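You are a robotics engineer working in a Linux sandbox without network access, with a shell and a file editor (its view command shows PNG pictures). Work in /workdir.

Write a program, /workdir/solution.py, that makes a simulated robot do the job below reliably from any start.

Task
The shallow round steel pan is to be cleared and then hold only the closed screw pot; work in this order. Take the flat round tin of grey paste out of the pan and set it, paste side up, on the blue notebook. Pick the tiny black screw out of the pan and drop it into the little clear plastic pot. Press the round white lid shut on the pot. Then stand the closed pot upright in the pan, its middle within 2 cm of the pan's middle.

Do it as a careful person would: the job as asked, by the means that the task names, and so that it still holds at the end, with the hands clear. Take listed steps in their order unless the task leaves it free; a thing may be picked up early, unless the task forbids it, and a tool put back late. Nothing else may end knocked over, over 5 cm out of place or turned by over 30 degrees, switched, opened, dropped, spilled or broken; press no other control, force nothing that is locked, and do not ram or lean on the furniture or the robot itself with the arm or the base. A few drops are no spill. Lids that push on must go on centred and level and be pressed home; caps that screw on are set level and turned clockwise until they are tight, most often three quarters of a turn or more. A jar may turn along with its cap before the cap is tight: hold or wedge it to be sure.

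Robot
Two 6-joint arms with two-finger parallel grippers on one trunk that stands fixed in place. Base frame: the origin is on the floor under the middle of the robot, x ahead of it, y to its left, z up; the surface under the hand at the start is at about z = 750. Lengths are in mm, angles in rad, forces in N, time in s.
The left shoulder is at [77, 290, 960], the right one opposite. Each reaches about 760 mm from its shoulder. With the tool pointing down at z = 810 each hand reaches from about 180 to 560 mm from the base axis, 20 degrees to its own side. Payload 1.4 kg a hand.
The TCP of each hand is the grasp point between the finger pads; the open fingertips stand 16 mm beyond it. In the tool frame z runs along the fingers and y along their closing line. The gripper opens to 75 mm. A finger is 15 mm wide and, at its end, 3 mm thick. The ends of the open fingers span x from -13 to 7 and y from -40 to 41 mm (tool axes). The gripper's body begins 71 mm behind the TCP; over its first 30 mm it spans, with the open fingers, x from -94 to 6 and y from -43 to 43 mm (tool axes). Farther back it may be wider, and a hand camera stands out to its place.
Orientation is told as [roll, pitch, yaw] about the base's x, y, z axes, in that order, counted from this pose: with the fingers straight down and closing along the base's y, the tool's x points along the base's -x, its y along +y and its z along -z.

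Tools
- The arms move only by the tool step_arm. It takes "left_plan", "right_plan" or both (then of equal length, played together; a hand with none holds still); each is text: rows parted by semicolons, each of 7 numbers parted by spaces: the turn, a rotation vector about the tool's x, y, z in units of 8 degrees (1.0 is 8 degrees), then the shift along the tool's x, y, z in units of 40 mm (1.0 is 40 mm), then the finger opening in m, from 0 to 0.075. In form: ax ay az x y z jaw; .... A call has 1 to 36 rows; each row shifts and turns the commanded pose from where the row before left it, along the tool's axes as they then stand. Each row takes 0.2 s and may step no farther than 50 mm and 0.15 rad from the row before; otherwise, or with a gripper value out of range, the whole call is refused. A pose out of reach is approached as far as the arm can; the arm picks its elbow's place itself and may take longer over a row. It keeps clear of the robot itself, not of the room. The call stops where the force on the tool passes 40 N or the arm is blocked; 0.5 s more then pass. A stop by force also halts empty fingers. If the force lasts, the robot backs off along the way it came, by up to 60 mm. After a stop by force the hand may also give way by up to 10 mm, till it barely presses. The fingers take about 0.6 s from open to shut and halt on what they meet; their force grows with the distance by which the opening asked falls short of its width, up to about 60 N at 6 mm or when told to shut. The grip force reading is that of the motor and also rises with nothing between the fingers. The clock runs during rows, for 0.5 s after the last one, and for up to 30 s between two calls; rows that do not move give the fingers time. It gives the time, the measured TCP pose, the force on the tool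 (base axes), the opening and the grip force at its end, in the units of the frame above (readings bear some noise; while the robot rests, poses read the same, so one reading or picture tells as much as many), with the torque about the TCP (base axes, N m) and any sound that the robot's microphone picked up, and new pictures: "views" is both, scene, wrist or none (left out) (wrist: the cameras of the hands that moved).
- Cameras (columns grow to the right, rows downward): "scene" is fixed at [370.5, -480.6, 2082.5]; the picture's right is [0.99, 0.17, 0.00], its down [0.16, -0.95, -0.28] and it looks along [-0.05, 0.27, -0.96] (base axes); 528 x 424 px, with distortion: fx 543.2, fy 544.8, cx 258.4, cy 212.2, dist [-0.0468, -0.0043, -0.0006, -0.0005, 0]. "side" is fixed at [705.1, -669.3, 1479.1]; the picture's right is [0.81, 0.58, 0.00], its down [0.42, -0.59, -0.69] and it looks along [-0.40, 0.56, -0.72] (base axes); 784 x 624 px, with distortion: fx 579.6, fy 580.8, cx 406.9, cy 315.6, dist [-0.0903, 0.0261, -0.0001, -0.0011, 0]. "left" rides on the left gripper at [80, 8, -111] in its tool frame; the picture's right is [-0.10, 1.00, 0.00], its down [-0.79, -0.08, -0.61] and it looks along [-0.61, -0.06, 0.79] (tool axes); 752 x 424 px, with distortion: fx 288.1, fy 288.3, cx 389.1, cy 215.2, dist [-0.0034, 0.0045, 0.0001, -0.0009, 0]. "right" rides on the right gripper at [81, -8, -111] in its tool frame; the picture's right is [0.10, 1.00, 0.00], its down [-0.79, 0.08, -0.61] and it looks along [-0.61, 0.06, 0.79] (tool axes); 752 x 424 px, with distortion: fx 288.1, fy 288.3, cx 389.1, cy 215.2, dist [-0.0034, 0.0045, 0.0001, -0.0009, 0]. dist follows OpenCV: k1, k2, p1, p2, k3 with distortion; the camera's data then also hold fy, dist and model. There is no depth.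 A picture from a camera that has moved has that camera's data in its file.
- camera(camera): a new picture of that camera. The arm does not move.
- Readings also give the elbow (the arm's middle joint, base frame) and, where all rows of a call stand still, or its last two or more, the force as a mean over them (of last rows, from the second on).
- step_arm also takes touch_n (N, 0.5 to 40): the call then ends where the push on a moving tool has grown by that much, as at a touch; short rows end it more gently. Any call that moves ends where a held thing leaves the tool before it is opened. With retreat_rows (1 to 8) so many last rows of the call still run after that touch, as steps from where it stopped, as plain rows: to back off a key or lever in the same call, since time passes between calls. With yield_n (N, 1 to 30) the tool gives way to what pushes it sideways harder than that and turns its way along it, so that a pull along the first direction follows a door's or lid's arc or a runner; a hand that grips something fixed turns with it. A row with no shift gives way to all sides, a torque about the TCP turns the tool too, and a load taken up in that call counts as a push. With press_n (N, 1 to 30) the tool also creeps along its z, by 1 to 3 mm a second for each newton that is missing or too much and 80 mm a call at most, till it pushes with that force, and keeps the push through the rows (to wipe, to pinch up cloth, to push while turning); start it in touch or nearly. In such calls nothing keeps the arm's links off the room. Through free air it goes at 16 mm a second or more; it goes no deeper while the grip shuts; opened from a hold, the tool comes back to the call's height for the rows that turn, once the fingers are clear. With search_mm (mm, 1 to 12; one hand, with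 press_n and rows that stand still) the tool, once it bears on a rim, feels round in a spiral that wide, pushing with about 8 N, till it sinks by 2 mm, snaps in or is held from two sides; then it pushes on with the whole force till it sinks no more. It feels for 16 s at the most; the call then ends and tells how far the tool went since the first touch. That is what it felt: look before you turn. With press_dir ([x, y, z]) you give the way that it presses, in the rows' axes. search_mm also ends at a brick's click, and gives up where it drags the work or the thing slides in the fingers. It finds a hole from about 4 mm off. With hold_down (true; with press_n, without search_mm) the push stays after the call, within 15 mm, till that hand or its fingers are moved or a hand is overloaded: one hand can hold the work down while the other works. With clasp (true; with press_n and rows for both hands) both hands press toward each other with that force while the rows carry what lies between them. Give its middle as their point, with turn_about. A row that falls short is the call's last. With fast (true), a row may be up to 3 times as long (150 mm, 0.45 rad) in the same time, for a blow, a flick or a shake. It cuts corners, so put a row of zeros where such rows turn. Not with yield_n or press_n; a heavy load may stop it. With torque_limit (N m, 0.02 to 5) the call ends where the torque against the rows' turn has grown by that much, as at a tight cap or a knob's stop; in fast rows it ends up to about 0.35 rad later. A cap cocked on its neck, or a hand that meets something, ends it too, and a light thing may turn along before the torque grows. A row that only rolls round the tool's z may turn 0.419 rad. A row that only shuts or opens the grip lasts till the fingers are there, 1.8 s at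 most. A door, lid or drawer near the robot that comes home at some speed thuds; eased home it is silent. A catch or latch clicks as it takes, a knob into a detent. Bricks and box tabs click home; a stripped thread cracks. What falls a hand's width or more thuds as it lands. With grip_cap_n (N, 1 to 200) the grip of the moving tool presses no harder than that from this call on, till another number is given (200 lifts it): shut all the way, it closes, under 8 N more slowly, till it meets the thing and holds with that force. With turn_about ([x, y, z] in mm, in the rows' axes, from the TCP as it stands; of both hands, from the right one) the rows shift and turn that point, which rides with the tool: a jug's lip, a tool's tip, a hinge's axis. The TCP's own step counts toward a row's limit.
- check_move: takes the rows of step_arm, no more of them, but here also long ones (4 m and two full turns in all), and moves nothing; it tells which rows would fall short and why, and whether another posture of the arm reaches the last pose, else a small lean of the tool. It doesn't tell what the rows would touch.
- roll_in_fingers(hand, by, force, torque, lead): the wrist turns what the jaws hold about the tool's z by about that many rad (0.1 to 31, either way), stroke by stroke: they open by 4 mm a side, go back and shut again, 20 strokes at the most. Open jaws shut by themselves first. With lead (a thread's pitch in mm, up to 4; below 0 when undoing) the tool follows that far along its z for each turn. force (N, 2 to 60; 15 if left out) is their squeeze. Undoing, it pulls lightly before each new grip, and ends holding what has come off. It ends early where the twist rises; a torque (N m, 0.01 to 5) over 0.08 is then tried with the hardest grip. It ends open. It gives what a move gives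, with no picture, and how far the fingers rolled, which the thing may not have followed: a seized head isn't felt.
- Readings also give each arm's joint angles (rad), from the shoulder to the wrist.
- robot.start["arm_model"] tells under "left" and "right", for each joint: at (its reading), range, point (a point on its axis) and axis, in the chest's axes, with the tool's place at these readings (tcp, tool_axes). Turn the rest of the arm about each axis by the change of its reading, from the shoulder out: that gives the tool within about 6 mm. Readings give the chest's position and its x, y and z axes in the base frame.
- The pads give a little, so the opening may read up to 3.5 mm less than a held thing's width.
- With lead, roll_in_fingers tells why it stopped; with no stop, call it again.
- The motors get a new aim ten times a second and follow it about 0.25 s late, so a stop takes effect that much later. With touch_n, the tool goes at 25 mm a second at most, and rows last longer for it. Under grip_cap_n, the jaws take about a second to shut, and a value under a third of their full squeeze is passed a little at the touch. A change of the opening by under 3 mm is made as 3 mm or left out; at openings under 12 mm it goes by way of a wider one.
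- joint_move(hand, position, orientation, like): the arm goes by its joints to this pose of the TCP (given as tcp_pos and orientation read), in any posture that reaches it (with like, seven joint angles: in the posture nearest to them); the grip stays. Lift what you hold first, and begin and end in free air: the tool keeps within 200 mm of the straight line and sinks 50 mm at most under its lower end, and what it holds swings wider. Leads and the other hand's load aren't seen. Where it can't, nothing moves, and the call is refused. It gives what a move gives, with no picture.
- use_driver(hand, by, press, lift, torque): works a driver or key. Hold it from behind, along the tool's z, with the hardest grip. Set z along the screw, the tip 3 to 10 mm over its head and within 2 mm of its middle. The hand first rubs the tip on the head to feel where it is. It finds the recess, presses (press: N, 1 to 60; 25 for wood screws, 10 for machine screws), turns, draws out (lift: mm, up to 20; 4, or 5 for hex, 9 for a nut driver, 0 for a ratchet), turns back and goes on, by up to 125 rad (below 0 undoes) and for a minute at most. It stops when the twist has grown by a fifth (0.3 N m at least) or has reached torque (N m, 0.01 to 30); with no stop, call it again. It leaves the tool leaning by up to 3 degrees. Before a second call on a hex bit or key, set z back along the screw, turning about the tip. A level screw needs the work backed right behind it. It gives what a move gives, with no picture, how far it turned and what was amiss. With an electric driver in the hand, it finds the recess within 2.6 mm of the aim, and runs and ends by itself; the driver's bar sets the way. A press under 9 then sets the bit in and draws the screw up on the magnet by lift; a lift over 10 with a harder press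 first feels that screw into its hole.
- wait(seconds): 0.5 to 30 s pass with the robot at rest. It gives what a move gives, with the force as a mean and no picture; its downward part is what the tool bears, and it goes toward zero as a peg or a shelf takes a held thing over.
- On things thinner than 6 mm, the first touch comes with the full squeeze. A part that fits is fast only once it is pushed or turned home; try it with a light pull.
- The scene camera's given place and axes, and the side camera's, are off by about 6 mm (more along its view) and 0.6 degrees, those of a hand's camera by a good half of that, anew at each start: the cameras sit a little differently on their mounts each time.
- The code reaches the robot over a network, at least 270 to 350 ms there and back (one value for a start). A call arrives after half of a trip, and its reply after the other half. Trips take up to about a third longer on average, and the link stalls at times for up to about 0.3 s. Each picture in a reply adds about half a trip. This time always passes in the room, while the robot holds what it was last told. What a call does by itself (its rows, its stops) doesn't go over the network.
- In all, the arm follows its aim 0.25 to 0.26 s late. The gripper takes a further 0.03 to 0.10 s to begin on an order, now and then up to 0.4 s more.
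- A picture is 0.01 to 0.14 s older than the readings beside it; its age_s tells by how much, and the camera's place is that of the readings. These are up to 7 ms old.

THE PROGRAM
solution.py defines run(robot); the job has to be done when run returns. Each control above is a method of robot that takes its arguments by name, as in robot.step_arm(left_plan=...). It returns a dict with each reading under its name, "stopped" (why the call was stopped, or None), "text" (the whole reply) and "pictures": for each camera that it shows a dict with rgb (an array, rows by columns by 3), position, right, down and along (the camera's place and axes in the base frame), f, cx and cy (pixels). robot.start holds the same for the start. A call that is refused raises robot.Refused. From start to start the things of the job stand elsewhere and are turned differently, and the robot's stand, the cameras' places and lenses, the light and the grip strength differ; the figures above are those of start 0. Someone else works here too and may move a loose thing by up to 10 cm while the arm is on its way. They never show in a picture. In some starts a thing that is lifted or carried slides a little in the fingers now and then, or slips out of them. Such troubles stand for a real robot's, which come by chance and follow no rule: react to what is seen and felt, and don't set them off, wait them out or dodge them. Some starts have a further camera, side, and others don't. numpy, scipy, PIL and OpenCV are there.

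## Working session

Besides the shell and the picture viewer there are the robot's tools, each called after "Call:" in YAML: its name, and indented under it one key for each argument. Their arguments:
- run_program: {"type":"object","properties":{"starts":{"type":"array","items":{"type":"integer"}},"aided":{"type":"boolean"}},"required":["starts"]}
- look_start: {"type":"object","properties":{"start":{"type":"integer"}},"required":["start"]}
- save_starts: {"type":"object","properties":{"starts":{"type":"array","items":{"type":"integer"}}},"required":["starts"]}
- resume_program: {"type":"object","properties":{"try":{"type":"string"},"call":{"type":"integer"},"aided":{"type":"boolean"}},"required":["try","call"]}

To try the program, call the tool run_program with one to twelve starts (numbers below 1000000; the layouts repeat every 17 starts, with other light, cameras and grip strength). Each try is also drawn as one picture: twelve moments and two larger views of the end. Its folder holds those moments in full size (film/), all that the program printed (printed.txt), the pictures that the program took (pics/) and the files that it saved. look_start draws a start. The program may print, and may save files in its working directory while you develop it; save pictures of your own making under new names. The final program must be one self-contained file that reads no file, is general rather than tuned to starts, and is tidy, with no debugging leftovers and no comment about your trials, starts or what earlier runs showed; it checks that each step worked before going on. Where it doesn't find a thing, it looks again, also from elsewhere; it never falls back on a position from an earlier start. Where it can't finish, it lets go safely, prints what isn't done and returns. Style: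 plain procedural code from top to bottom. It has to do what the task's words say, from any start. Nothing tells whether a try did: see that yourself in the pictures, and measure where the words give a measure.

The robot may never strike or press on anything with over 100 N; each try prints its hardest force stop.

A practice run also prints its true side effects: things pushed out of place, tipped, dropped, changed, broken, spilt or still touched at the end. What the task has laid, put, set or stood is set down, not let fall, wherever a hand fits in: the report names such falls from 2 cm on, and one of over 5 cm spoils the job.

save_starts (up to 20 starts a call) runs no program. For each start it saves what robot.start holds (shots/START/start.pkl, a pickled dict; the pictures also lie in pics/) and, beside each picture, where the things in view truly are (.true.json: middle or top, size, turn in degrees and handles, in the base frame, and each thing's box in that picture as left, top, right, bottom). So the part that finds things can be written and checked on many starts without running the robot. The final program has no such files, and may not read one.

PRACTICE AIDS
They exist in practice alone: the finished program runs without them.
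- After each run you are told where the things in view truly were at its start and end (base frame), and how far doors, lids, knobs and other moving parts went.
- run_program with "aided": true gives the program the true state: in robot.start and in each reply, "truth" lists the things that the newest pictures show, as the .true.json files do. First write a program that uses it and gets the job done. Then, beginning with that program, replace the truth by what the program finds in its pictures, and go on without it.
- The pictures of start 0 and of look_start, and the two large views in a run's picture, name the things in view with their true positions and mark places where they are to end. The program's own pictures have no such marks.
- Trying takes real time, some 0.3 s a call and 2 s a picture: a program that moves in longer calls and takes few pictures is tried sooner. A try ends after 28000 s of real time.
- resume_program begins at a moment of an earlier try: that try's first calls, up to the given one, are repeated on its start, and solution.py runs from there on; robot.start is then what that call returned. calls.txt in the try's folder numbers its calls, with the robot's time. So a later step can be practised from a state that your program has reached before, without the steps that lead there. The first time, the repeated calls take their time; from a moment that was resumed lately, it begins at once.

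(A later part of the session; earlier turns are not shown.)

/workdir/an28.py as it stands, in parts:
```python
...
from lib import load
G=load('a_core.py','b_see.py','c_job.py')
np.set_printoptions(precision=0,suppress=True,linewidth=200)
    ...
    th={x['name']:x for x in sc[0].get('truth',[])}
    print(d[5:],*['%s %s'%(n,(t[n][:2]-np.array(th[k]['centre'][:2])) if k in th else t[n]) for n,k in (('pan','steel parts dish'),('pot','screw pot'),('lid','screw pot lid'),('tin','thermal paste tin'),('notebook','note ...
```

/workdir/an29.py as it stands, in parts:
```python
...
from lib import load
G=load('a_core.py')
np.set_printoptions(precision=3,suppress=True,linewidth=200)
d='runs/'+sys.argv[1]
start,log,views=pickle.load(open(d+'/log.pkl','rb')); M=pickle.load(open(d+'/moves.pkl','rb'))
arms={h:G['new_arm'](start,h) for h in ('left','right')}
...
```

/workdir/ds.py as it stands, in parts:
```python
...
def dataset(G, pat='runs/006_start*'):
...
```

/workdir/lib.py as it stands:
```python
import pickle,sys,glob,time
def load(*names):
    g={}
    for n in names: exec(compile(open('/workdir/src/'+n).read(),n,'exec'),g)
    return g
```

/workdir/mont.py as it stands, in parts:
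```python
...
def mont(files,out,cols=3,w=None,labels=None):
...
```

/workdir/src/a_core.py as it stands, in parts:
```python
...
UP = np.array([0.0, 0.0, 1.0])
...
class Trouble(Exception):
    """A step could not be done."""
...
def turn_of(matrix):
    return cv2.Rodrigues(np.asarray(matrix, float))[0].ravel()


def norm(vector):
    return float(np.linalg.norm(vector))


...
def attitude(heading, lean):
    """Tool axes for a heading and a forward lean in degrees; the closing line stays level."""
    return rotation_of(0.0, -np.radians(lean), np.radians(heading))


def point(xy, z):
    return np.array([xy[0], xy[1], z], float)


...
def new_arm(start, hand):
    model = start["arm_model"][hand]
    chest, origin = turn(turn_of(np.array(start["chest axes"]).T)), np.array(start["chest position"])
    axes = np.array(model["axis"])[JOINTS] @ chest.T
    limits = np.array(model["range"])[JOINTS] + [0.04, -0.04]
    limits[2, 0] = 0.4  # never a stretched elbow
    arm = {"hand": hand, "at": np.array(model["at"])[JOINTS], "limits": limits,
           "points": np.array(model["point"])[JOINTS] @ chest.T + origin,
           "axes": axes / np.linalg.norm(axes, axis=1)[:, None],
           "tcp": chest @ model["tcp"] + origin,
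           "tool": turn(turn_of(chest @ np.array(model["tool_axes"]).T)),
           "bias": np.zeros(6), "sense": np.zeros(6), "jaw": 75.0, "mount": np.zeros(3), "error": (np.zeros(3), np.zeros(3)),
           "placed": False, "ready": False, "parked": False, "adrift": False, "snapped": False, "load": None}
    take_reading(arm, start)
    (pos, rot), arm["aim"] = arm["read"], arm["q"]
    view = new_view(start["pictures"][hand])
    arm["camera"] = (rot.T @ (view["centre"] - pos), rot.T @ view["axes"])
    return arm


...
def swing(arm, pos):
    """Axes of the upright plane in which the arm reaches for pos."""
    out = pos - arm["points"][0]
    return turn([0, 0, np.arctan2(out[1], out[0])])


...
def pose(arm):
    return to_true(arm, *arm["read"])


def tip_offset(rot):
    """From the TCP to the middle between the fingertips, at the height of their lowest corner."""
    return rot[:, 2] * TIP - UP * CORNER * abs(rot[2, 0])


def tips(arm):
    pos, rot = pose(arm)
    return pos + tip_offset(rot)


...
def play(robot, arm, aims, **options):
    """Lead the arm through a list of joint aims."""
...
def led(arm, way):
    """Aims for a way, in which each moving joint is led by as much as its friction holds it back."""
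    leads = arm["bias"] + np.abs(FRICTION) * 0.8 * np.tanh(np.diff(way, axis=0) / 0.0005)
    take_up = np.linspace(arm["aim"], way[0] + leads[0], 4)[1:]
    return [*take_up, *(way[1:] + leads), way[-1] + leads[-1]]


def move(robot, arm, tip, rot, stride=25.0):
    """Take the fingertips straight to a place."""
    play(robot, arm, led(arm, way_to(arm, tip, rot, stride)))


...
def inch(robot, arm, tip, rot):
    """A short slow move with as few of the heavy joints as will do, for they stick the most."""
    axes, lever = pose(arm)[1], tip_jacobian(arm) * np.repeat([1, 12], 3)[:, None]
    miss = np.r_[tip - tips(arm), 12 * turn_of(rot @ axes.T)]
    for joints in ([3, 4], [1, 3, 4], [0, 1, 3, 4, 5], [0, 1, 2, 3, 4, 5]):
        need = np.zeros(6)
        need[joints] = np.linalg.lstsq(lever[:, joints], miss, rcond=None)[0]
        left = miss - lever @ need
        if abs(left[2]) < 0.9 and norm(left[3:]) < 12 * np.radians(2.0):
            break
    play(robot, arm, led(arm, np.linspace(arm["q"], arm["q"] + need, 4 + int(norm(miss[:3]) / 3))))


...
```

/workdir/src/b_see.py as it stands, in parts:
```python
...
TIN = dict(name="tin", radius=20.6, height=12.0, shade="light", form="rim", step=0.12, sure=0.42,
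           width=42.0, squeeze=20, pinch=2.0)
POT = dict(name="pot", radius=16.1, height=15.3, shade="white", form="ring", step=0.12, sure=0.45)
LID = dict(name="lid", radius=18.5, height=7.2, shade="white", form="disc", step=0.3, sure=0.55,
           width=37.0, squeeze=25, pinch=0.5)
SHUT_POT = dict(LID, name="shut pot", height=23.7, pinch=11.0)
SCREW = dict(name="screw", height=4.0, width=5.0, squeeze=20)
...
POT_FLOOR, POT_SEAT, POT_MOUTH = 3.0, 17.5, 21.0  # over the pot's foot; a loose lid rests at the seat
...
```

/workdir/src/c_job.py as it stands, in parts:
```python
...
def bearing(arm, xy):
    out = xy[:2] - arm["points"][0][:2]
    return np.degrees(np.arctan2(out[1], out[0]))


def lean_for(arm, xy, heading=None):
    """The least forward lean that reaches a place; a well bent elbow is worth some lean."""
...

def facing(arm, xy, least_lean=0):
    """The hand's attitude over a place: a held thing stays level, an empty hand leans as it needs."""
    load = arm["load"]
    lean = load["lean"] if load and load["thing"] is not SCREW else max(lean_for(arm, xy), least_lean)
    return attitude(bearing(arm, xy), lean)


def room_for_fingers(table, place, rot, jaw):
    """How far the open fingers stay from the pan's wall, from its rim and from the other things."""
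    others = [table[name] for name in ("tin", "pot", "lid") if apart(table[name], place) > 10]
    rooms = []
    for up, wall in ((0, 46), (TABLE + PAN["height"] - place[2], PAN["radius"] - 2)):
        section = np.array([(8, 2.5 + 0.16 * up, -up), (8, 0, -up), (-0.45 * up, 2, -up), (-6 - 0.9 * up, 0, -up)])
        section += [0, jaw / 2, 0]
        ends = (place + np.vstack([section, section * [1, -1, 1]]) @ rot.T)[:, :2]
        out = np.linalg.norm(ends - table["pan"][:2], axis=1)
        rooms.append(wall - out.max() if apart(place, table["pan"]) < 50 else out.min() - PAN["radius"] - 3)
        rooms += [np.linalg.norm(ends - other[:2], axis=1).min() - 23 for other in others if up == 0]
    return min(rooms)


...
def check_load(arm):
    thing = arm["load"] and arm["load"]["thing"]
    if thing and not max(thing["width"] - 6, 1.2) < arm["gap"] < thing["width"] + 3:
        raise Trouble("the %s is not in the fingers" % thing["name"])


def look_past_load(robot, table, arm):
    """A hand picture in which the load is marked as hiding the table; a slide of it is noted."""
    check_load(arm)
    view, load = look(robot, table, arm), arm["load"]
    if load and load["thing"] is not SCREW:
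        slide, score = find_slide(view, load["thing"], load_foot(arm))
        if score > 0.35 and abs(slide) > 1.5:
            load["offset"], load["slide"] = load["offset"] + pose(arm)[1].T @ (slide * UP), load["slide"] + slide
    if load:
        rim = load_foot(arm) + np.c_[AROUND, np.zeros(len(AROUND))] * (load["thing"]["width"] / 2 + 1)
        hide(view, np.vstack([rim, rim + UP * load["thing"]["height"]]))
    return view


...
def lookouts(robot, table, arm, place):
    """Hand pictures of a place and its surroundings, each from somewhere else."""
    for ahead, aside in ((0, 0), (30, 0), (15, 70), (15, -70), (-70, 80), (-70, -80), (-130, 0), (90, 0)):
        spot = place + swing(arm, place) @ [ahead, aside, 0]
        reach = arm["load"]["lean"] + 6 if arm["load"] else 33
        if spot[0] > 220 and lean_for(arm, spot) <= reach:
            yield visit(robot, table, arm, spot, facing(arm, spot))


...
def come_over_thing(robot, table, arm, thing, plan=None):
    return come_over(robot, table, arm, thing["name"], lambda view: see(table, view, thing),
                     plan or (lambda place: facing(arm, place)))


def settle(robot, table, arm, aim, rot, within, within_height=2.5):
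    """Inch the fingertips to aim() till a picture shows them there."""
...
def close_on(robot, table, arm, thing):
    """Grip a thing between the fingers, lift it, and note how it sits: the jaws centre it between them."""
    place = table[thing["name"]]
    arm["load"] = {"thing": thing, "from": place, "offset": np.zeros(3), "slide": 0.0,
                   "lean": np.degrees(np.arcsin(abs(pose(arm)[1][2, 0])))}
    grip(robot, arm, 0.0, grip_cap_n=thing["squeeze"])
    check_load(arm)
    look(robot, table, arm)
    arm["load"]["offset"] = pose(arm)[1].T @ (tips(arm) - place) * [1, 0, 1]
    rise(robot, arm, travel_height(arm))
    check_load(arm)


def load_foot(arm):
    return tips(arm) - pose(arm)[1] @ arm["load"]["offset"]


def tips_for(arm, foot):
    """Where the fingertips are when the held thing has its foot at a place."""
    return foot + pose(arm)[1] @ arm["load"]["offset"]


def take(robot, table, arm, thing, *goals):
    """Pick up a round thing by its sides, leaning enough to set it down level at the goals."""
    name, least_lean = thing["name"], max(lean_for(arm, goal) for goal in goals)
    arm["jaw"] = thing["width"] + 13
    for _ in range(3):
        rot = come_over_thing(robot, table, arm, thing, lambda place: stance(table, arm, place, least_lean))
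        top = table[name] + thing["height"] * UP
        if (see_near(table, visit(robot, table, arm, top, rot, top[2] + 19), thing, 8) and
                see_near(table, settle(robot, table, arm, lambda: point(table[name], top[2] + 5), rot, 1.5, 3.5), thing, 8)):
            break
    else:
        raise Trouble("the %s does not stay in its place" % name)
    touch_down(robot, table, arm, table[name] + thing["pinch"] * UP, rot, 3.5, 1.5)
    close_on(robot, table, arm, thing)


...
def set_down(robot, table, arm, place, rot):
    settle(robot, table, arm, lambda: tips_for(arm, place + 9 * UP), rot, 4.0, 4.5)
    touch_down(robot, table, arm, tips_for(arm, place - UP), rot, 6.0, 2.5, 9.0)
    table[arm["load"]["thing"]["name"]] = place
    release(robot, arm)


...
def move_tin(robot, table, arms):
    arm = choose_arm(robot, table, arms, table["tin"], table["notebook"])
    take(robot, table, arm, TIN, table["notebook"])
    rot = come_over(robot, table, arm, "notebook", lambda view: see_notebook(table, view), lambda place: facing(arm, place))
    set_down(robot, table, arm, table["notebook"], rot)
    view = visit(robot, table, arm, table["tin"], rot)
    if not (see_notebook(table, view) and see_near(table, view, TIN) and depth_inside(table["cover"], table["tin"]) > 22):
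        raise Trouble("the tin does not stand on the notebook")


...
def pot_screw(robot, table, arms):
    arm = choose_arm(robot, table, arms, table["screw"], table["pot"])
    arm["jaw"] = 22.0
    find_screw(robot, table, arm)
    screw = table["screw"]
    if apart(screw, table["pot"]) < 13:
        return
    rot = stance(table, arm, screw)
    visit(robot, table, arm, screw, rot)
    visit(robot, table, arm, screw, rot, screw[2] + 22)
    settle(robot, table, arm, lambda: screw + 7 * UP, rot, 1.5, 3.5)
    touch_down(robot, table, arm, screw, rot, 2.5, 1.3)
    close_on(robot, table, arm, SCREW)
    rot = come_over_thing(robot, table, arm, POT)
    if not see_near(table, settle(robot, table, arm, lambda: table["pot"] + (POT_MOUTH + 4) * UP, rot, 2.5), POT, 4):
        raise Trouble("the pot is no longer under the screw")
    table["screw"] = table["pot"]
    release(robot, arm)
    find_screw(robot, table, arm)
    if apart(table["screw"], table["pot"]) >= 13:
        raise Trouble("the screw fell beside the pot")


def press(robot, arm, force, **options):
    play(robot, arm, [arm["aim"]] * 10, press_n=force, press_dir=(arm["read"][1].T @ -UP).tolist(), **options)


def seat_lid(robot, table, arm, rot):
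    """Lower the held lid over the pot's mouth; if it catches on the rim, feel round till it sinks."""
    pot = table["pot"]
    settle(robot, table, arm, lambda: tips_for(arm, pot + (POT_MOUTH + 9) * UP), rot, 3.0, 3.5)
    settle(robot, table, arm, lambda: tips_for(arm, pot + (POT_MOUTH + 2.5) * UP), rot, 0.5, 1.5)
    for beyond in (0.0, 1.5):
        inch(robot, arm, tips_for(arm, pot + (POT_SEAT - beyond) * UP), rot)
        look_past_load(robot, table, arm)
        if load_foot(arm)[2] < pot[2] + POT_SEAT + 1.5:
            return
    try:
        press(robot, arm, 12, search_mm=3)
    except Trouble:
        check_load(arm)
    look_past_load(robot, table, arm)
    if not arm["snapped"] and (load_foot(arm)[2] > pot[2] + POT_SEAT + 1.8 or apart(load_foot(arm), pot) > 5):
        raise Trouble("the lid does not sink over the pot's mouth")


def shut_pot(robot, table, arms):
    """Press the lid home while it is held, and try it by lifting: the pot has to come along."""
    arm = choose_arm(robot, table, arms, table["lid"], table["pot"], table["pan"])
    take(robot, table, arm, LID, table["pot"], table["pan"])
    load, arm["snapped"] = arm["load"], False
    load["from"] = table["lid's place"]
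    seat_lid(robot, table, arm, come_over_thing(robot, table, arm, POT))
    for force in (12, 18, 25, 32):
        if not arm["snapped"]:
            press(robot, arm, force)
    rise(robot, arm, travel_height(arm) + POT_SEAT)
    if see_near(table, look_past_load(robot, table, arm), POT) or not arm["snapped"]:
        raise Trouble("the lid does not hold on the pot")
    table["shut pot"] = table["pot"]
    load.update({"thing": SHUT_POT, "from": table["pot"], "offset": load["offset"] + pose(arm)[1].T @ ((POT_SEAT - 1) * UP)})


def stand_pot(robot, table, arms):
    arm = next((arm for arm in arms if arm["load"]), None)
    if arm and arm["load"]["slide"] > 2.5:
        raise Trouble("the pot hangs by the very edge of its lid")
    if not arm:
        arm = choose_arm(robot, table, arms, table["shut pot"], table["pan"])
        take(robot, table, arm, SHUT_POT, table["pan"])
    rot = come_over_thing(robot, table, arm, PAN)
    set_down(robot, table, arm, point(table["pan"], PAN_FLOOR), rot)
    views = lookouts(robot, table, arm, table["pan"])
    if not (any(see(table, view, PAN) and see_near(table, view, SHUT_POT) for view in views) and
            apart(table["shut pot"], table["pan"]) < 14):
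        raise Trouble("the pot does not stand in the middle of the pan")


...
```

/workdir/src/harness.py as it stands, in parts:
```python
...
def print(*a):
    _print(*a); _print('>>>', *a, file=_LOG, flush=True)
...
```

```bash
cd /workdir && cat > an30.py <<'EOF'
import pickle,numpy as np,sys,glob
from lib import load
G=load('a_core.py')
np.set_printoptions(precision=1,suppress=True,linewidth=200)
for d in sorted(sum([glob.glob('runs/'+p) for p in sys.argv[1:]],[])):
    start,log,views=pickle.load(open(d+'/log.pkl','rb'))
    th={t['name']:t for t in start.get('truth',[])}; last=0; out=[]
    for k,v in enumerate(views):
        for n,kk,r in log[last:v['call']+1]: th.update({t['name']:t for t in r.get('truth',[])})
        last=v['call']
        if 'seat_lid' in v['tag'] and (v['tag'].endswith('seat_lid') or views[k+1]['tag'].endswith('seat_lid')):
            pos,rot=v['pose']; foot=pos+G['tip_offset'](rot)-rot@v['load']['offset']
            e=foot-v['places']['pot']
            t=np.array(th['screw pot lid']['centre'])-th['screw pot']['centre'] if 'screw pot' in th else np.zeros(3)
            out.append('%s%s%s'%('s' if v['tag'].endswith('settle') else 'D',e,t.astype(int)))
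    print(d[5:],' '.join(out[:4]).replace('  ',' '))
EOF
python3 an30.py '015*' '016*'
```

```text
015_start105 
015_start106 s[ 0.  0.3 22.5][ 0 0 16] D[ 1.2 0.1 20.4][ 1 0 14] D[ 1.1 0. 20.1][ 2 0 14] D[ 4.5 -1.1 15. ][ 0 0 10]
015_start107 s[-0.7 0.3 22. ][ 0 0 15] D[ 1.8 -0.4 20.6][ 2 0 14] D[ 1.8 -0.5 20.5][ 2 0 14] D[ 4.  0.9 15.7][ 0 0 10]
015_start108 s[-0.5 -0.2 22.7][-1 0 16] D[ 0.5 -0.4 18.1][ 1 0 11]
015_start109 s[ 0.4 0. 23.6][ 1 0 17] D[ 0.3 0. 19.5][ 0 0 13] D[ 0.9 -0.1 17.2][ 0 0 10]
015_start20 s[-0.  0.1 21.8][ 0 0 15] D[ 0.2 -0.1 20.3][ 1 0 14] D[ 0.2 -0.1 20.2][ 1 0 12] D[ 4.1 -0.2 16.6][ 0 0 10]
016_start101 s[-0.5 0.1 22.6][-1 0 16] D[ 1.  0.3 19.7][-1 0 14] D[ 0.5 -0. 16.4][ 0 0 10]
016_start103 s[-0.3 0. 23.3][ 0 0 16] D[ 1.7 -1. 19.1][ 0 0 12] D[ 1.1 -0.3 17.2][-1 1 11]
016_start105 s[-0.2 -0.2 22.8][ 0 0 17] D[ 1.2 -0.2 19.7][ 1 0 14] D[ 1.2 -0.1 19.7][ 1 0 14] D[ 2.4 -0.4 15.3][ 0 0 10]
016_start110 s[ 0.2 -0.2 22.8][ 1 0 16] D[ 2.2 -0.4 20.2][ 3 0 14] D[ 2.3 -0.5 20.2][ 4 0 14] D[ 4.5 -0.7 15.4][ 8 -1 12]
016_start111 s[-0. -0.3 23.6][ 0 0 17] D[ 0.8 -0.6 20.4][ 1 -1 14] D[ 1. -0.6 20.1][ 1 -1 13] D[ 5.1 -2.1 15.6][ 0 0 10]
016_start112 s[ 0.  0.4 22.7][ 0 0 15] D[-0.1 -0.3 20.6][ 1 -1 13] D[-0.4 -0.2 20.5][ 1 -1 13] D[ 1. -0.8 16.4][ 0 0 10]
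016_start113 s[ 0.4 0.1 24.1][ 0 0 17] D[ 2.1 -0.5 18.2][ 0 0 11]
016_start114 s[-0. -0.3 24.4][ 0 0 18] D[-0.3 -0.4 17.7][-1 0 11]
016_start115 s[ 0.7 -0. 22.4][ 1 0 15] D[ 0.6 -0. 21.1][ 1 0 14] D[ 0.5 0. 21. ][ 1 0 14] D[ 3.2 -0.5 16.5][ 0 0 11]
016_start116 s[ 0.5 0.1 22.7][ 1 0 16] D[ 1.4 -0.5 17.9][ 1 0 11]
016_start117 s[-0.3 -0.1 23.3][ 0 0 16] D[ 1. -0.1 19.5][ 1 0 13] D[ 1.9 -0.2 18.1][ 1 0 11]
016_start118 s[-0. -0.4 23.4][-1 0 17] D[ 0.3 0.4 17.1][ 0 0 11]
```

```bash
cd /workdir && cat > an31.py <<'EOF'
import pickle,numpy as np,sys,cv2
from lib import load
from ds import dataset
from mont import mont
G=load('a_core.py','b_see.py')
d=dataset(G,'runs/016_start115')[0]
raw=pickle.load(open('runs/016_start115/log.pkl','rb'))[2]
ims=[]
for v,r in zip(d['views'],raw):
    if v['call']+1 in (20,22,31):
        im=v['rgb'][...,::-1].copy()
        o,p,room=G['notebook_room'](v)
        px=G['project'](v,np.c_[o,np.full(len(o),763)]).astype(np.int32)
        cv2.polylines(im,[px],True,(0,255,0),1)
        c=G['project'](v,r['places']['notebook'][None])[0].astype(int); cv2.circle(im,tuple(c),3,(0,0,255),-1)
        ims.append(im)
mont(ims,'v/a31.png',2)
EOF
python3 an31.py
```

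```text
(no output)
```

View /workdir/v/a31.png

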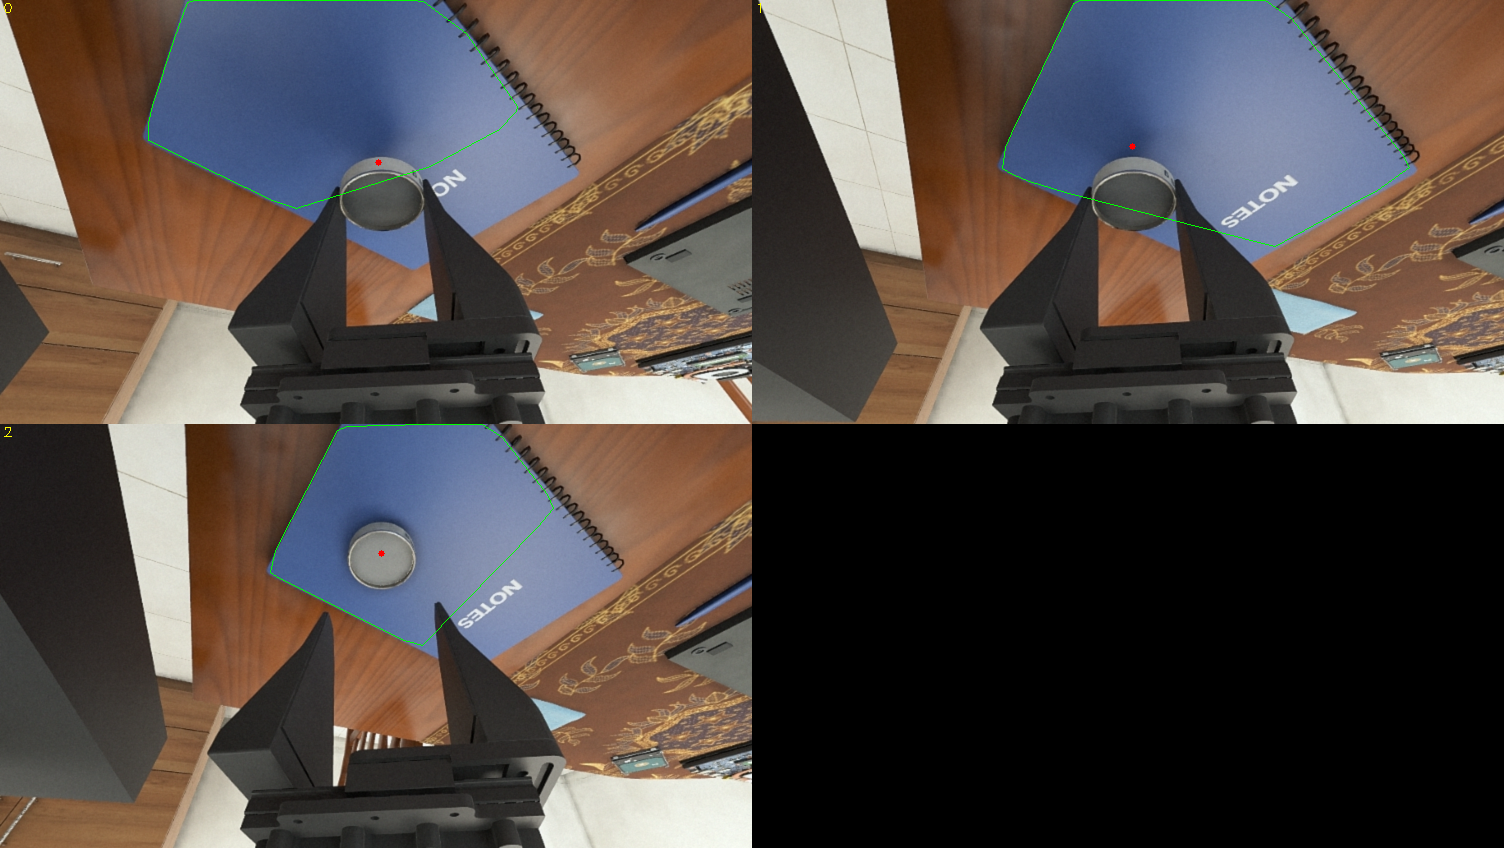

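```bash
cd /workdir && cat > ed.py <<'EOF'
def sub(f,a,b):
    f='/workdir/src/'+f; s=open(f).read(); assert s.count(a)==1,(f,s.count(a),a); open(f,'w').write(s.replace(a,b))
def between(f,a,b,new):
    f='/workdir/src/'+f; s=open(f).read(); i=s.index(a); j=s.index(b,i+1); open(f,'w').write(s[:i]+new+s[j:])
EOF
python3 - <<'EOF'
from ed import *
sub('a_core.py','''    play(robot, arm, led(arm, np.linspace(arm["q"], arm["q"] + need, 4 + int(norm(miss[:3]) / 3))))
''','''    if np.abs(need).max() > 0.15:
        move(robot, arm, tip, rot, 5.0)
    else:
        play(robot, arm, led(arm, np.linspace(arm["q"], arm["q"] + need, 4 + int(norm(miss[:3]) / 3))))
''')
between('c_job.py','def facing(','def room_for_fingers','''def facing(arm, xy):
    """The hand's attitude over a place: it leans as it must, and keeps a held round thing level if it can."""
    load = arm["load"]
    level = load["lean"] if load and load["thing"] is not SCREW else 0
    need = lean_for(arm, xy)
    return attitude(bearing(arm, xy), level if need < level + 3 else need)


''')
sub('c_job.py','''    if load and load["thing"] is not SCREW:
        slide''','''    if load and load["thing"] in (LID, SHUT_POT):
        slide''')
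sub('c_job.py','''        reach = arm["load"]["lean"] + 6 if arm["load"] else 33
        if spot[0] > 220 and lean_for(arm, spot) <= reach:''','''        if spot[0] > 220 and lean_for(arm, spot) <= 33:''')
between('c_job.py','def take(','    arm["jaw"] = thing["width"] + 13','''def take(robot, table, arm, thing, least_lean):
    """Pick up a round thing by its sides, with the lean that the hand needs where it is to go."""
    name = thing["name"]
''')
sub('c_job.py','take(robot, table, arm, TIN, table["notebook"])','take(robot, table, arm, TIN, lean_for(arm, table["notebook"]))')
sub('c_job.py','take(robot, table, arm, SHUT_POT, table["pan"])','take(robot, table, arm, SHUT_POT, lean_for(arm, table["pan"]))')
sub('c_job.py','take(robot, table, arm, LID, table["pot"], table["pan"])','take(robot, table, arm, LID, max(lean_for(arm, table["pot"]), lean_for(arm, table["pan"]) - 9))')
sub('c_job.py','tips_for(arm, place - UP), rot, 6.0, 2.5, 9.0)','tips_for(arm, place - UP), rot, 9.0, 2.5, 9.0)')
between('c_job.py','def seat_lid(','def shut_pot(','''def seat_lid(robot, table, arm, rot):
    """Lower the held lid over the pot's mouth; if it catches on the rim, feel round till it sinks."""
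    pot = table["pot"]
    stray = 0.8 * swing(arm, pot)[:, 0]  # the elbow sticks, so a hand strays outward on its way down
    settle(robot, table, arm, lambda: tips_for(arm, pot + (POT_MOUTH + 9) * UP), rot, 3.0, 3.5)
    for _ in range(4):
        settle(robot, table, arm, lambda: tips_for(arm, pot - stray + (POT_MOUTH + 2.5) * UP), rot, 0.5, 1.5)
        for beyond in (0.0, 1.5):
            inch(robot, arm, tips_for(arm, pot - stray + (POT_SEAT - beyond) * UP), rot)
            look_past_load(robot, table, arm)
            miss = load_foot(arm) - pot
            if miss[2] < POT_SEAT + 1.5:
                return
        if norm(miss[:2]) < 1.3:
            break
        stray += 0.6 * point(miss, 0)
        inch(robot, arm, tips(arm) + 4 * UP, rot)
    try:
        press(robot, arm, 12, search_mm=3)
    except Trouble:
        check_load(arm)
    look_past_load(robot, table, arm)
    miss, tipped = load_foot(arm) - pot, np.degrees(norm(turn_of(pose(arm)[1] @ rot.T))) > 10
    if not arm["snapped"] and (miss[2] > POT_SEAT + 1.8 or norm(miss[:2]) > 5 or tipped):
        raise Trouble("the lid does not sink over the pot's mouth")


''')
sub('c_job.py','''    seat_lid(robot, table, arm, come_over_thing(robot, table, arm, POT))
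    for force in (12, 18, 25, 32):''','''    rot = come_over_thing(robot, table, arm, POT)
    if lean_of(rot) > load["lean"] + 5:
        raise Trouble("the lid cannot be held level where the pot stands now")
    seat_lid(robot, table, arm, rot)
    for force in (12, 18, 24, 30):''')
sub('c_job.py','''"slide": 0.0,
                   "lean": np.degrees(np.arcsin(abs(pose(arm)[1][2, 0])))}''','''"slide": 0.0, "lean": lean_of(pose(arm)[1])}''')
sub('a_core.py','''def point(xy, z):''','''def lean_of(rot):
    return np.degrees(np.arcsin(abs(rot[2, 0])))


def point(xy, z):''')
EOF
python3 - <<'EOF'
import numpy as np,sys
sys.path.insert(0,'/workdir')
from lib import load
G=load('a_core.py')
for l in (-5,5): print(l, G['attitude'](20,l)[2,0])
EOF
./mk.sh a_core.py b_see.py c_job.py harness.py
```

```text
-5 0.08715574274765817
5 -0.08715574274765817
```

```bash
cd /workdir && python3 - <<'EOF'
from ed import *
sub('a_core.py','np.degrees(np.arcsin(abs(rot[2, 0])))','-np.degrees(np.arcsin(rot[2, 0]))')
sub('a_core.py','limits[2, 0] = 0.4','limits[2, 0] = 0.55')
sub('c_job.py','level if need < level + 3 else need','level if level and need < level + 6 else need')
sub('c_job.py','lean_of(rot) > load["lean"] + 5','lean_of(rot) > load["lean"] + 1')
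EOF
./mk.sh a_core.py b_see.py c_job.py harness.py
```

```text
(no output)
```

Call:
run_program:
  starts: [110,119,120,121,122,123,124,125,126,127,128,129]
  aided: true

```text
start 110: the program ran to its end; ended at 294 s after 112 calls; force stops 0; side effects: none; picture: runs/017_start110/film.png
truly, at the start (base frame, mm): thermal paste tin middle [500.0, 3.0, 766.0], turned 90.0 degrees; notebook middle [430.0, -187.0, 756.0], turned 70.0 degrees; screw pot middle [480.0, 240.0, 761.0], turned -52.0 degrees; parts dish top [500.0, 20.0, 760.0], turned 90.0 degrees; screw pot lid middle [420.0, 140.0, 754.0], turned 90.0 degrees; steel parts dish middle [500.0, 20.0, 766.0], turned 90.0 degrees; paste spreader middle [660.0, -82.0, 754.0], turned 94.0 degrees
truly, at the end (base frame, mm): thermal paste tin middle [432.0, -185.0, 769.0], turned 72.0 degrees; notebook middle [430.0, -187.0, 756.0], turned 70.0 degrees; screw pot middle [501.0, 19.0, 771.0], turned -76.0 degrees; parts dish top [500.0, 20.0, 761.0], turned 90.0 degrees
truly, parts that move: test button slides from 0 (shut) to 2 (open) mm: -0 at the start, -0 to -0 on the way, -0 at the end; erase button slides from 0 (shut) to 2 (open) mm: -0 at the start, -0 to -0 on the way, -0 at the end
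   [call 94 t=245.3] heard: snap
The job is done.
cpu 29

start 119: the program ran to its end; ended at 357 s after 132 calls; force stops 0; side effects: none; picture: runs/017_start119/film.png
truly, at the start (base frame, mm): thermal paste tin middle [450.0, -47.0, 766.0], turned 90.0 degrees; notebook middle [377.0, -351.0, 756.0], turned -63.0 degrees; screw pot middle [487.0, 154.0, 761.0], turned 17.0 degrees; parts dish top [450.0, -30.0, 760.0], turned 90.0 degrees; screw pot lid middle [370.0, 90.0, 754.0], turned 90.0 degrees; steel parts dish middle [450.0, -30.0, 766.0], turned 90.0 degrees; paste spreader middle [610.0, -133.0, 754.0], turned 94.0 degrees; laptop charging plug middle [685.0, 189.0, 755.0], turned -180.0 degrees
truly, at the end (base frame, mm): thermal paste tin middle [382.0, -353.0, 769.0], turned 45.0 degrees; notebook middle [377.0, -351.0, 756.0], turned -63.0 degrees; screw pot middle [452.0, -32.0, 771.0], turned 0.0 degrees; parts dish top [450.0, -30.0, 761.0], turned 90.0 degrees; cleaning cloth middle [615.0, -392.0, 751.0], its own corners [[695.0, -431.0, 751.0], [693.0, -431.0, 752.0], [535.0, -427.0, 752.0], [536.0, -428.0, 751.0]], 54% lying open; test button middle [640.0, 512.0, 785.0], slid to -0.0 (shut 0.0, open 2.0); drive tester middle [625.0, 575.0, 768.0], turned 90.0 degrees; erase button middle [664.0, 512.0, 785.0], slid to -0.0 (shut 0.0, open 2.0)
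truly, parts that move: test button slides from 0 (shut) to 2 (open) mm: -0 at the start, -0 to -0 on the way, -0 at the end; erase button slides from 0 (shut) to 2 (open) mm: -0 at the start, -0 to -0 on the way, -0 at the end
   [call 114 t=306.0] heard: snap
The job is done.
cpu 38

start 120: the program ran to its end; ended at 291 s after 110 calls; force stops 0; side effects: none; picture: runs/017_start120/film.png
truly, at the start (base frame, mm): thermal paste tin middle [400.0, -47.0, 766.0], turned 90.0 degrees; notebook middle [306.0, -187.0, 756.0], turned 92.0 degrees; screw pot middle [381.0, 141.0, 761.0], turned -68.0 degrees; parts dish top [400.0, -30.0, 760.0], turned 90.0 degrees; screw pot lid middle [320.0, 90.0, 754.0], turned 90.0 degrees; steel parts dish middle [400.0, -30.0, 766.0], turned 90.0 degrees; paste spreader middle [560.0, -133.0, 754.0], turned 94.0 degrees; laptop charging plug middle [635.0, 189.0, 755.0], turned -180.0 degrees; cleaning cloth middle [565.0, -392.0, 751.0], its own corners [[645.0, -431.0, 751.0], [643.0, -431.0, 752.0], [485.0, -427.0, 752.0], [486.0, -428.0, 751.0]], 54% lying open; DVD drive middle [718.0, -65.0, 764.0], turned 94.0 degrees
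truly, at the end (base frame, mm): thermal paste tin middle [302.0, -184.0, 769.0], turned 30.0 degrees; notebook middle [306.0, -187.0, 756.0], turned 92.0 degrees; screw pot middle [402.0, -31.0, 771.0], turned -86.0 degrees; parts dish top [400.0, -30.0, 761.0], turned 90.0 degrees; cleaning cloth middle [565.0, -392.0, 751.0], its own corners [[645.0, -431.0, 751.0], [643.0, -431.0, 752.0], [485.0, -427.0, 752.0], [486.0, -428.0, 751.0]], 54% lying open; drive tester middle [575.0, 575.0, 768.0], turned 90.0 degrees; charger lead middle [621.0, 398.0, 753.0]
truly, parts that move: test button slides from 0 (shut) to 2 (open) mm: -0 at the start, -0 to -0 on the way, -0 at the end; erase button slides from 0 (shut) to 2 (open) mm: -0 at the start, -0 to -0 on the way, -0 at the end
   [call 91 t=239.8] heard: snap
The job is done.
cpu 31

start 121: the program ran to its end; ended at 270 s after 98 calls; force stops 0; side effects: none; picture: runs/017_start121/film.png
truly, at the start (base frame, mm): thermal paste tin middle [400.0, 3.0, 766.0], turned 90.0 degrees; notebook middle [303.0, -222.0, 756.0], turned 74.0 degrees; screw pot middle [352.0, 205.0, 761.0], turned 57.0 degrees; parts dish top [400.0, 20.0, 760.0], turned 90.0 degrees; screw pot lid middle [320.0, 140.0, 754.0], turned 90.0 degrees; steel parts dish middle [400.0, 20.0, 766.0], turned 90.0 degrees; paste spreader middle [560.0, -82.0, 754.0], turned 94.0 degrees; laptop charging plug middle [635.0, 239.0, 755.0], turned -180.0 degrees
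truly, at the end (base frame, mm): thermal paste tin middle [305.0, -219.0, 769.0], turned 37.0 degrees; notebook middle [303.0, -222.0, 756.0], turned 74.0 degrees; screw pot middle [400.0, 20.0, 771.0], turned 34.0 degrees; parts dish top [400.0, 20.0, 761.0], turned 90.0 degrees; cleaning cloth middle [565.0, -342.0, 751.0], its own corners [[645.0, -381.0, 751.0], [644.0, -381.0, 752.0], [485.0, -377.0, 752.0], [486.0, -378.0, 751.0]], 54% lying open; charger lead middle [620.0, 449.0, 753.0]
truly, parts that move: test button slides from 0 (shut) to 2 (open) mm: -0 at the start, -0 to -0 on the way, -0 at the end; erase button slides from 0 (shut) to 2 (open) mm: -0 at the start, -0 to -0 on the way, -0 at the end
   [call 82 t=225.7] heard: snap
The job is done.
cpu 27

start 122: the program ran to its end; ended at 332 s after 127 calls; force stops 0; side effects: none; picture: runs/017_start122/film.png
truly, at the start (base frame, mm): thermal paste tin middle [400.0, 3.0, 766.0], turned 90.0 degrees; notebook middle [337.0, -263.0, 756.0], turned -104.0 degrees; screw pot middle [485.0, 252.0, 761.0], turned 25.0 degrees; parts dish top [400.0, 20.0, 760.0], turned 90.0 degrees; screw pot lid middle [320.0, 140.0, 754.0], turned 90.0 degrees; steel parts dish middle [400.0, 20.0, 766.0], turned 90.0 degrees; laptop charging plug middle [635.0, 239.0, 755.0], turned -180.0 degrees; cleaning cloth middle [565.0, -342.0, 751.0], its own corners [[645.0, -381.0, 751.0], [643.0, -381.0, 752.0], [485.0, -377.0, 752.0], [486.0, -378.0, 751.0]], 54% lying open; charger lead middle [621.0, 448.0, 753.0]; test button middle [590.0, 562.0, 785.0], slid to -0.0 (shut 0.0, open 2.0); erase button middle [614.0, 562.0, 785.0], slid to -0.0 (shut 0.0, open 2.0)
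truly, at the end (base frame, mm): thermal paste tin middle [332.0, -266.0, 769.0], turned 26.0 degrees; notebook middle [337.0, -263.0, 756.0], turned -104.0 degrees; screw pot middle [400.0, 20.0, 771.0], turned -3.0 degrees; parts dish top [400.0, 20.0, 761.0], turned 90.0 degrees; cleaning cloth middle [565.0, -342.0, 751.0], its own corners [[645.0, -381.0, 751.0], [643.0, -381.0, 752.0], [485.0, -377.0, 752.0], [486.0, -378.0, 751.0]], 54% lying open; test button middle [590.0, 562.0, 785.0], slid to -0.0 (shut 0.0, open 2.0); charger lead middle [621.0, 448.0, 753.0]; erase button middle [614.0, 562.0, 785.0], slid to -0.0 (shut 0.0, open 2.0); drive tester middle [575.0, 625.0, 768.0], turned 90.0 degrees; laptop charging plug middle [635.0, 239.0, 755.0], turned -180.0 degrees
truly, parts that move: test button slides from 0 (shut) to 2 (open) mm: -0 at the start, -0 to -0 on the way, -0 at the end; erase button slides from 0 (shut) to 2 (open) mm: -0 at the start, -0 to -0 on the way, -0 at the end
   [call 109 t=284.6] the left tool went since the first touch: [-1.4, 0.0, -3.3] | heard: snap | row 10 (left hand): it sank and bears again, or is held from two sides
The job is done.
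cpu 34

start 123: the program ran to its end; ended at 637 s after 233 calls; force stops 0; side effects: none; picture: runs/017_start123/film.png
truly, at the start (base frame, mm): thermal paste tin middle [450.0, 3.0, 766.0], turned 90.0 degrees; notebook middle [430.0, -174.0, 757.0], turned 92.0 degrees; screw pot middle [530.0, 238.0, 761.0], turned 35.0 degrees; parts dish top [450.0, 20.0, 760.0], turned 90.0 degrees; screw pot lid middle [370.0, 140.0, 754.0], turned 90.0 degrees; steel parts dish middle [450.0, 20.0, 766.0], turned 90.0 degrees; cleaning cloth middle [615.0, -342.0, 751.0], its own corners [[695.0, -381.0, 751.0], [693.0, -381.0, 752.0], [535.0, -377.0, 752.0], [536.0, -378.0, 751.0]], 54% lying open; laptop charging plug middle [685.0, 239.0, 755.0], turned -180.0 degrees; paste spreader middle [610.0, -83.0, 754.0], turned 94.0 degrees
truly, at the end (base frame, mm): thermal paste tin middle [429.0, -173.0, 769.0], turned 22.0 degrees; notebook middle [430.0, -174.0, 757.0], turned 92.0 degrees; screw pot middle [451.0, 19.0, 771.0], turned 6.0 degrees; parts dish top [450.0, 20.0, 761.0], turned 90.0 degrees; test button middle [640.0, 562.0, 785.0], slid to -0.0 (shut 0.0, open 2.0); cleaning cloth middle [615.0, -342.0, 751.0], its own corners [[695.0, -381.0, 751.0], [693.0, -381.0, 752.0], [535.0, -377.0, 752.0], [536.0, -378.0, 751.0]], 54% lying open; drive tester middle [625.0, 625.0, 768.0], turned 90.0 degrees; charger lead middle [671.0, 448.0, 753.0]; erase button middle [664.0, 562.0, 785.0], slid to -0.0 (shut 0.0, open 2.0)
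truly, parts that move: test button slides from 0 (shut) to 2 (open) mm: -0 at the start, -0 to -0 on the way, -0 at the end; erase button slides from 0 (shut) to 2 (open) mm: -0 at the start, -0 to -0 on the way, -0 at the end
While setting the tin on the notebook: the tin does not stay in its place.
While setting the tin on the notebook: the tin does not stay in its place.
While pressing the lid shut: the hand does not come to rest where it should.
   [call 215 t=586.3] heard: snap
The job is done.
cpu 62

start 124: the program ran to its end; ended at 347 s after 134 calls; force stops 0; side effects: none; picture: runs/017_start124/film.png
truly, at the start (base frame, mm): thermal paste tin middle [500.0, 53.0, 766.0], turned 90.0 degrees; notebook middle [460.0, -205.0, 756.0], turned 78.0 degrees; screw pot middle [466.0, 297.0, 761.0], turned 84.0 degrees; parts dish top [500.0, 70.0, 760.0], turned 90.0 degrees; screw pot lid middle [420.0, 190.0, 754.0], turned 90.0 degrees; steel parts dish middle [500.0, 70.0, 766.0], turned 90.0 degrees; paste spreader middle [660.0, -32.0, 754.0], turned 94.0 degrees; cleaning cloth middle [665.0, -292.0, 751.0], its own corners [[745.0, -331.0, 751.0], [744.0, -331.0, 752.0], [585.0, -327.0, 752.0], [586.0, -328.0, 751.0]], 54% lying open
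truly, at the end (base frame, mm): thermal paste tin middle [457.0, -204.0, 769.0], turned 34.0 degrees; notebook middle [460.0, -205.0, 756.0], turned 78.0 degrees; screw pot middle [501.0, 66.0, 771.0], turned 56.0 degrees; parts dish top [500.0, 67.0, 761.0], turned 90.0 degrees
truly, parts that move: test button slides from 0 (shut) to 2 (open) mm: -0 at the start, -0 to -0 on the way, -0 at the end; erase button slides from 0 (shut) to 2 (open) mm: -0 at the start, -0 to -0 on the way, -0 at the end
   [call 117 t=300.2] heard: snap
The job is done.
cpu 36

start 125: the program ran to its end; ended at 298 s after 116 calls; force stops 0; side effects: none; picture: runs/017_start125/film.png
truly, at the start (base frame, mm): thermal paste tin middle [500.0, 3.0, 766.0], turned 90.0 degrees; notebook middle [420.0, -182.0, 756.0], turned -102.0 degrees; screw pot middle [481.0, 178.0, 761.0], turned -119.0 degrees; parts dish top [500.0, 20.0, 760.0], turned 90.0 degrees; screw pot lid middle [420.0, 140.0, 754.0], turned 90.0 degrees; steel parts dish middle [500.0, 20.0, 766.0], turned 90.0 degrees; paste spreader middle [660.0, -82.0, 754.0], turned 94.0 degrees
truly, at the end (base frame, mm): thermal paste tin middle [422.0, -184.0, 769.0], turned 72.0 degrees; notebook middle [420.0, -182.0, 756.0], turned -102.0 degrees; screw pot middle [501.0, 19.0, 771.0], turned -136.0 degrees; parts dish top [500.0, 20.0, 761.0], turned 90.0 degrees
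   [call 98 t=249.5] heard: snap
The job is done.
cpu 30

start 126: the program ran to its end; ended at 313 s after 118 calls; force stops 0; side effects: none; picture: runs/017_start126/film.png
truly, at the start (base frame, mm): thermal paste tin middle [450.0, 53.0, 766.0], turned 90.0 degrees; notebook middle [333.0, -190.0, 756.0], turned -140.0 degrees; screw pot middle [442.0, 242.0, 761.0], turned -156.0 degrees; parts dish top [450.0, 70.0, 760.0], turned 90.0 degrees; screw pot lid middle [370.0, 190.0, 754.0], turned 90.0 degrees; steel parts dish middle [450.0, 70.0, 766.0], turned 90.0 degrees; laptop charging plug middle [685.0, 289.0, 755.0], turned -180.0 degrees; cleaning cloth middle [615.0, -292.0, 751.0], its own corners [[695.0, -331.0, 751.0], [694.0, -331.0, 752.0], [535.0, -327.0, 752.0], [536.0, -328.0, 751.0]], 54% lying open; paste spreader middle [610.0, -32.0, 754.0], turned 94.0 degrees
truly, at the end (base frame, mm): thermal paste tin middle [326.0, -193.0, 769.0], turned 40.0 degrees; notebook middle [333.0, -190.0, 756.0], turned -140.0 degrees; screw pot middle [449.0, 70.0, 771.0], turned -180.0 degrees; parts dish top [450.0, 70.0, 761.0], turned 90.0 degrees; cleaning cloth middle [615.0, -292.0, 751.0], its own corners [[695.0, -331.0, 751.0], [694.0, -331.0, 752.0], [535.0, -327.0, 752.0], [536.0, -328.0, 751.0]], 54% lying open; screw pot lid middle [449.0, 69.0, 781.0], turned 78.0 degrees; steel parts dish middle [450.0, 70.0, 766.0], turned 90.0 degrees
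   [call 102 t=267.9] heard: snap
The job is done.
cpu 33

start 127: the program ran to its end; ended at 366 s after 138 calls; force stops 0; side effects: none; picture: runs/017_start127/film.png
truly, at the start (base frame, mm): thermal paste tin middle [500.0, 3.0, 766.0], turned 90.0 degrees; notebook middle [430.0, -187.0, 756.0], turned 69.0 degrees; screw pot middle [480.0, 240.0, 761.0], turned -52.0 degrees; parts dish top [500.0, 20.0, 760.0], turned 90.0 degrees; screw pot lid middle [420.0, 140.0, 754.0], turned 90.0 degrees; steel parts dish middle [500.0, 20.0, 766.0], turned 90.0 degrees; paste spreader middle [660.0, -83.0, 754.0], turned 94.0 degrees
truly, at the end (base frame, mm): thermal paste tin middle [431.0, -185.0, 769.0], turned 43.0 degrees; notebook middle [430.0, -187.0, 756.0], turned 69.0 degrees; screw pot middle [499.0, 19.0, 771.0], turned -74.0 degrees; parts dish top [500.0, 20.0, 761.0], turned 90.0 degrees
truly, parts that move: test button slides from 0 (shut) to 2 (open) mm: -0 at the start, -0 to -0 on the way, -0 at the end; erase button slides from 0 (shut) to 2 (open) mm: -0 at the start, -0 to -0 on the way, -0 at the end
   [call 120 t=318.0] heard: snap
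The job is done.
cpu 37

start 128: the program ran to its end; ended at 311 s after 117 calls; force stops 0; side effects: none; picture: runs/017_start128/film.png
truly, at the start (base frame, mm): thermal paste tin middle [450.0, 3.0, 766.0], turned 90.0 degrees; notebook middle [393.0, -265.0, 756.0], turned -48.0 degrees; screw pot middle [438.0, 131.0, 761.0], turned -119.0 degrees; parts dish top [450.0, 20.0, 760.0], turned 90.0 degrees; screw pot lid middle [370.0, 140.0, 754.0], turned 90.0 degrees; steel parts dish middle [450.0, 20.0, 766.0], turned 90.0 degrees; paste spreader middle [610.0, -83.0, 754.0], turned 94.0 degrees; cleaning cloth middle [615.0, -342.0, 751.0], its own corners [[695.0, -381.0, 751.0], [693.0, -381.0, 752.0], [535.0, -377.0, 752.0], [536.0, -378.0, 751.0]], 54% lying open
truly, at the end (base frame, mm): thermal paste tin middle [393.0, -266.0, 769.0], turned 30.0 degrees; notebook middle [393.0, -265.0, 756.0], turned -48.0 degrees; screw pot middle [453.0, 19.0, 771.0], turned -131.0 degrees; parts dish top [450.0, 20.0, 761.0], turned 90.0 degrees; cleaning cloth middle [615.0, -342.0, 751.0], its own corners [[695.0, -381.0, 751.0], [693.0, -381.0, 752.0], [535.0, -377.0, 752.0], [536.0, -378.0, 751.0]], 54% lying open
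truly, parts that move: test button slides from 0 (shut) to 2 (open) mm: -0 at the start, -0 to -0 on the way, -0 at the end
   [call 99 t=262.9] heard: snap
The job is done.
cpu 31

start 129: the program ran to its end; ended at 288 s after 111 calls; force stops 0; side effects: none; picture: runs/017_start129/film.png
truly, at the start (base frame, mm): thermal paste tin middle [400.0, -47.0, 766.0], turned 90.0 degrees; notebook middle [350.0, -280.0, 756.0], turned 70.0 degrees; screw pot middle [323.0, 194.0, 761.0], turned 95.0 degrees; parts dish top [400.0, -30.0, 760.0], turned 90.0 degrees; screw pot lid middle [320.0, 90.0, 754.0], turned 90.0 degrees; steel parts dish middle [400.0, -30.0, 766.0], turned 90.0 degrees; laptop charging plug middle [635.0, 189.0, 755.0], turned -180.0 degrees; paste spreader middle [560.0, -133.0, 754.0], turned 94.0 degrees; charger lead middle [621.0, 398.0, 753.0]; test button middle [590.0, 512.0, 785.0], slid to -0.0 (shut 0.0, open 2.0)
truly, at the end (base frame, mm): thermal paste tin middle [351.0, -276.0, 769.0], turned 8.0 degrees; notebook middle [350.0, -280.0, 756.0], turned 70.0 degrees; screw pot middle [401.0, -32.0, 771.0], turned 74.0 degrees; parts dish top [400.0, -30.0, 761.0], turned 90.0 degrees; cleaning cloth middle [565.0, -392.0, 751.0], its own corners [[645.0, -431.0, 751.0], [643.0, -431.0, 752.0], [485.0, -427.0, 752.0], [486.0, -428.0, 751.0]], 54% lying open; charger lead middle [621.0, 398.0, 753.0]
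truly, parts that move: test button slides from 0 (shut) to 2 (open) mm: -0 at the start, -0 to -0 on the way, -0 at the end; erase button slides from 0 (shut) to 2 (open) mm: -0 at the start, -0 to -0 on the way, -0 at the end
   [call 94 t=242.3] heard: snap
The job is done.
cpu 31
```

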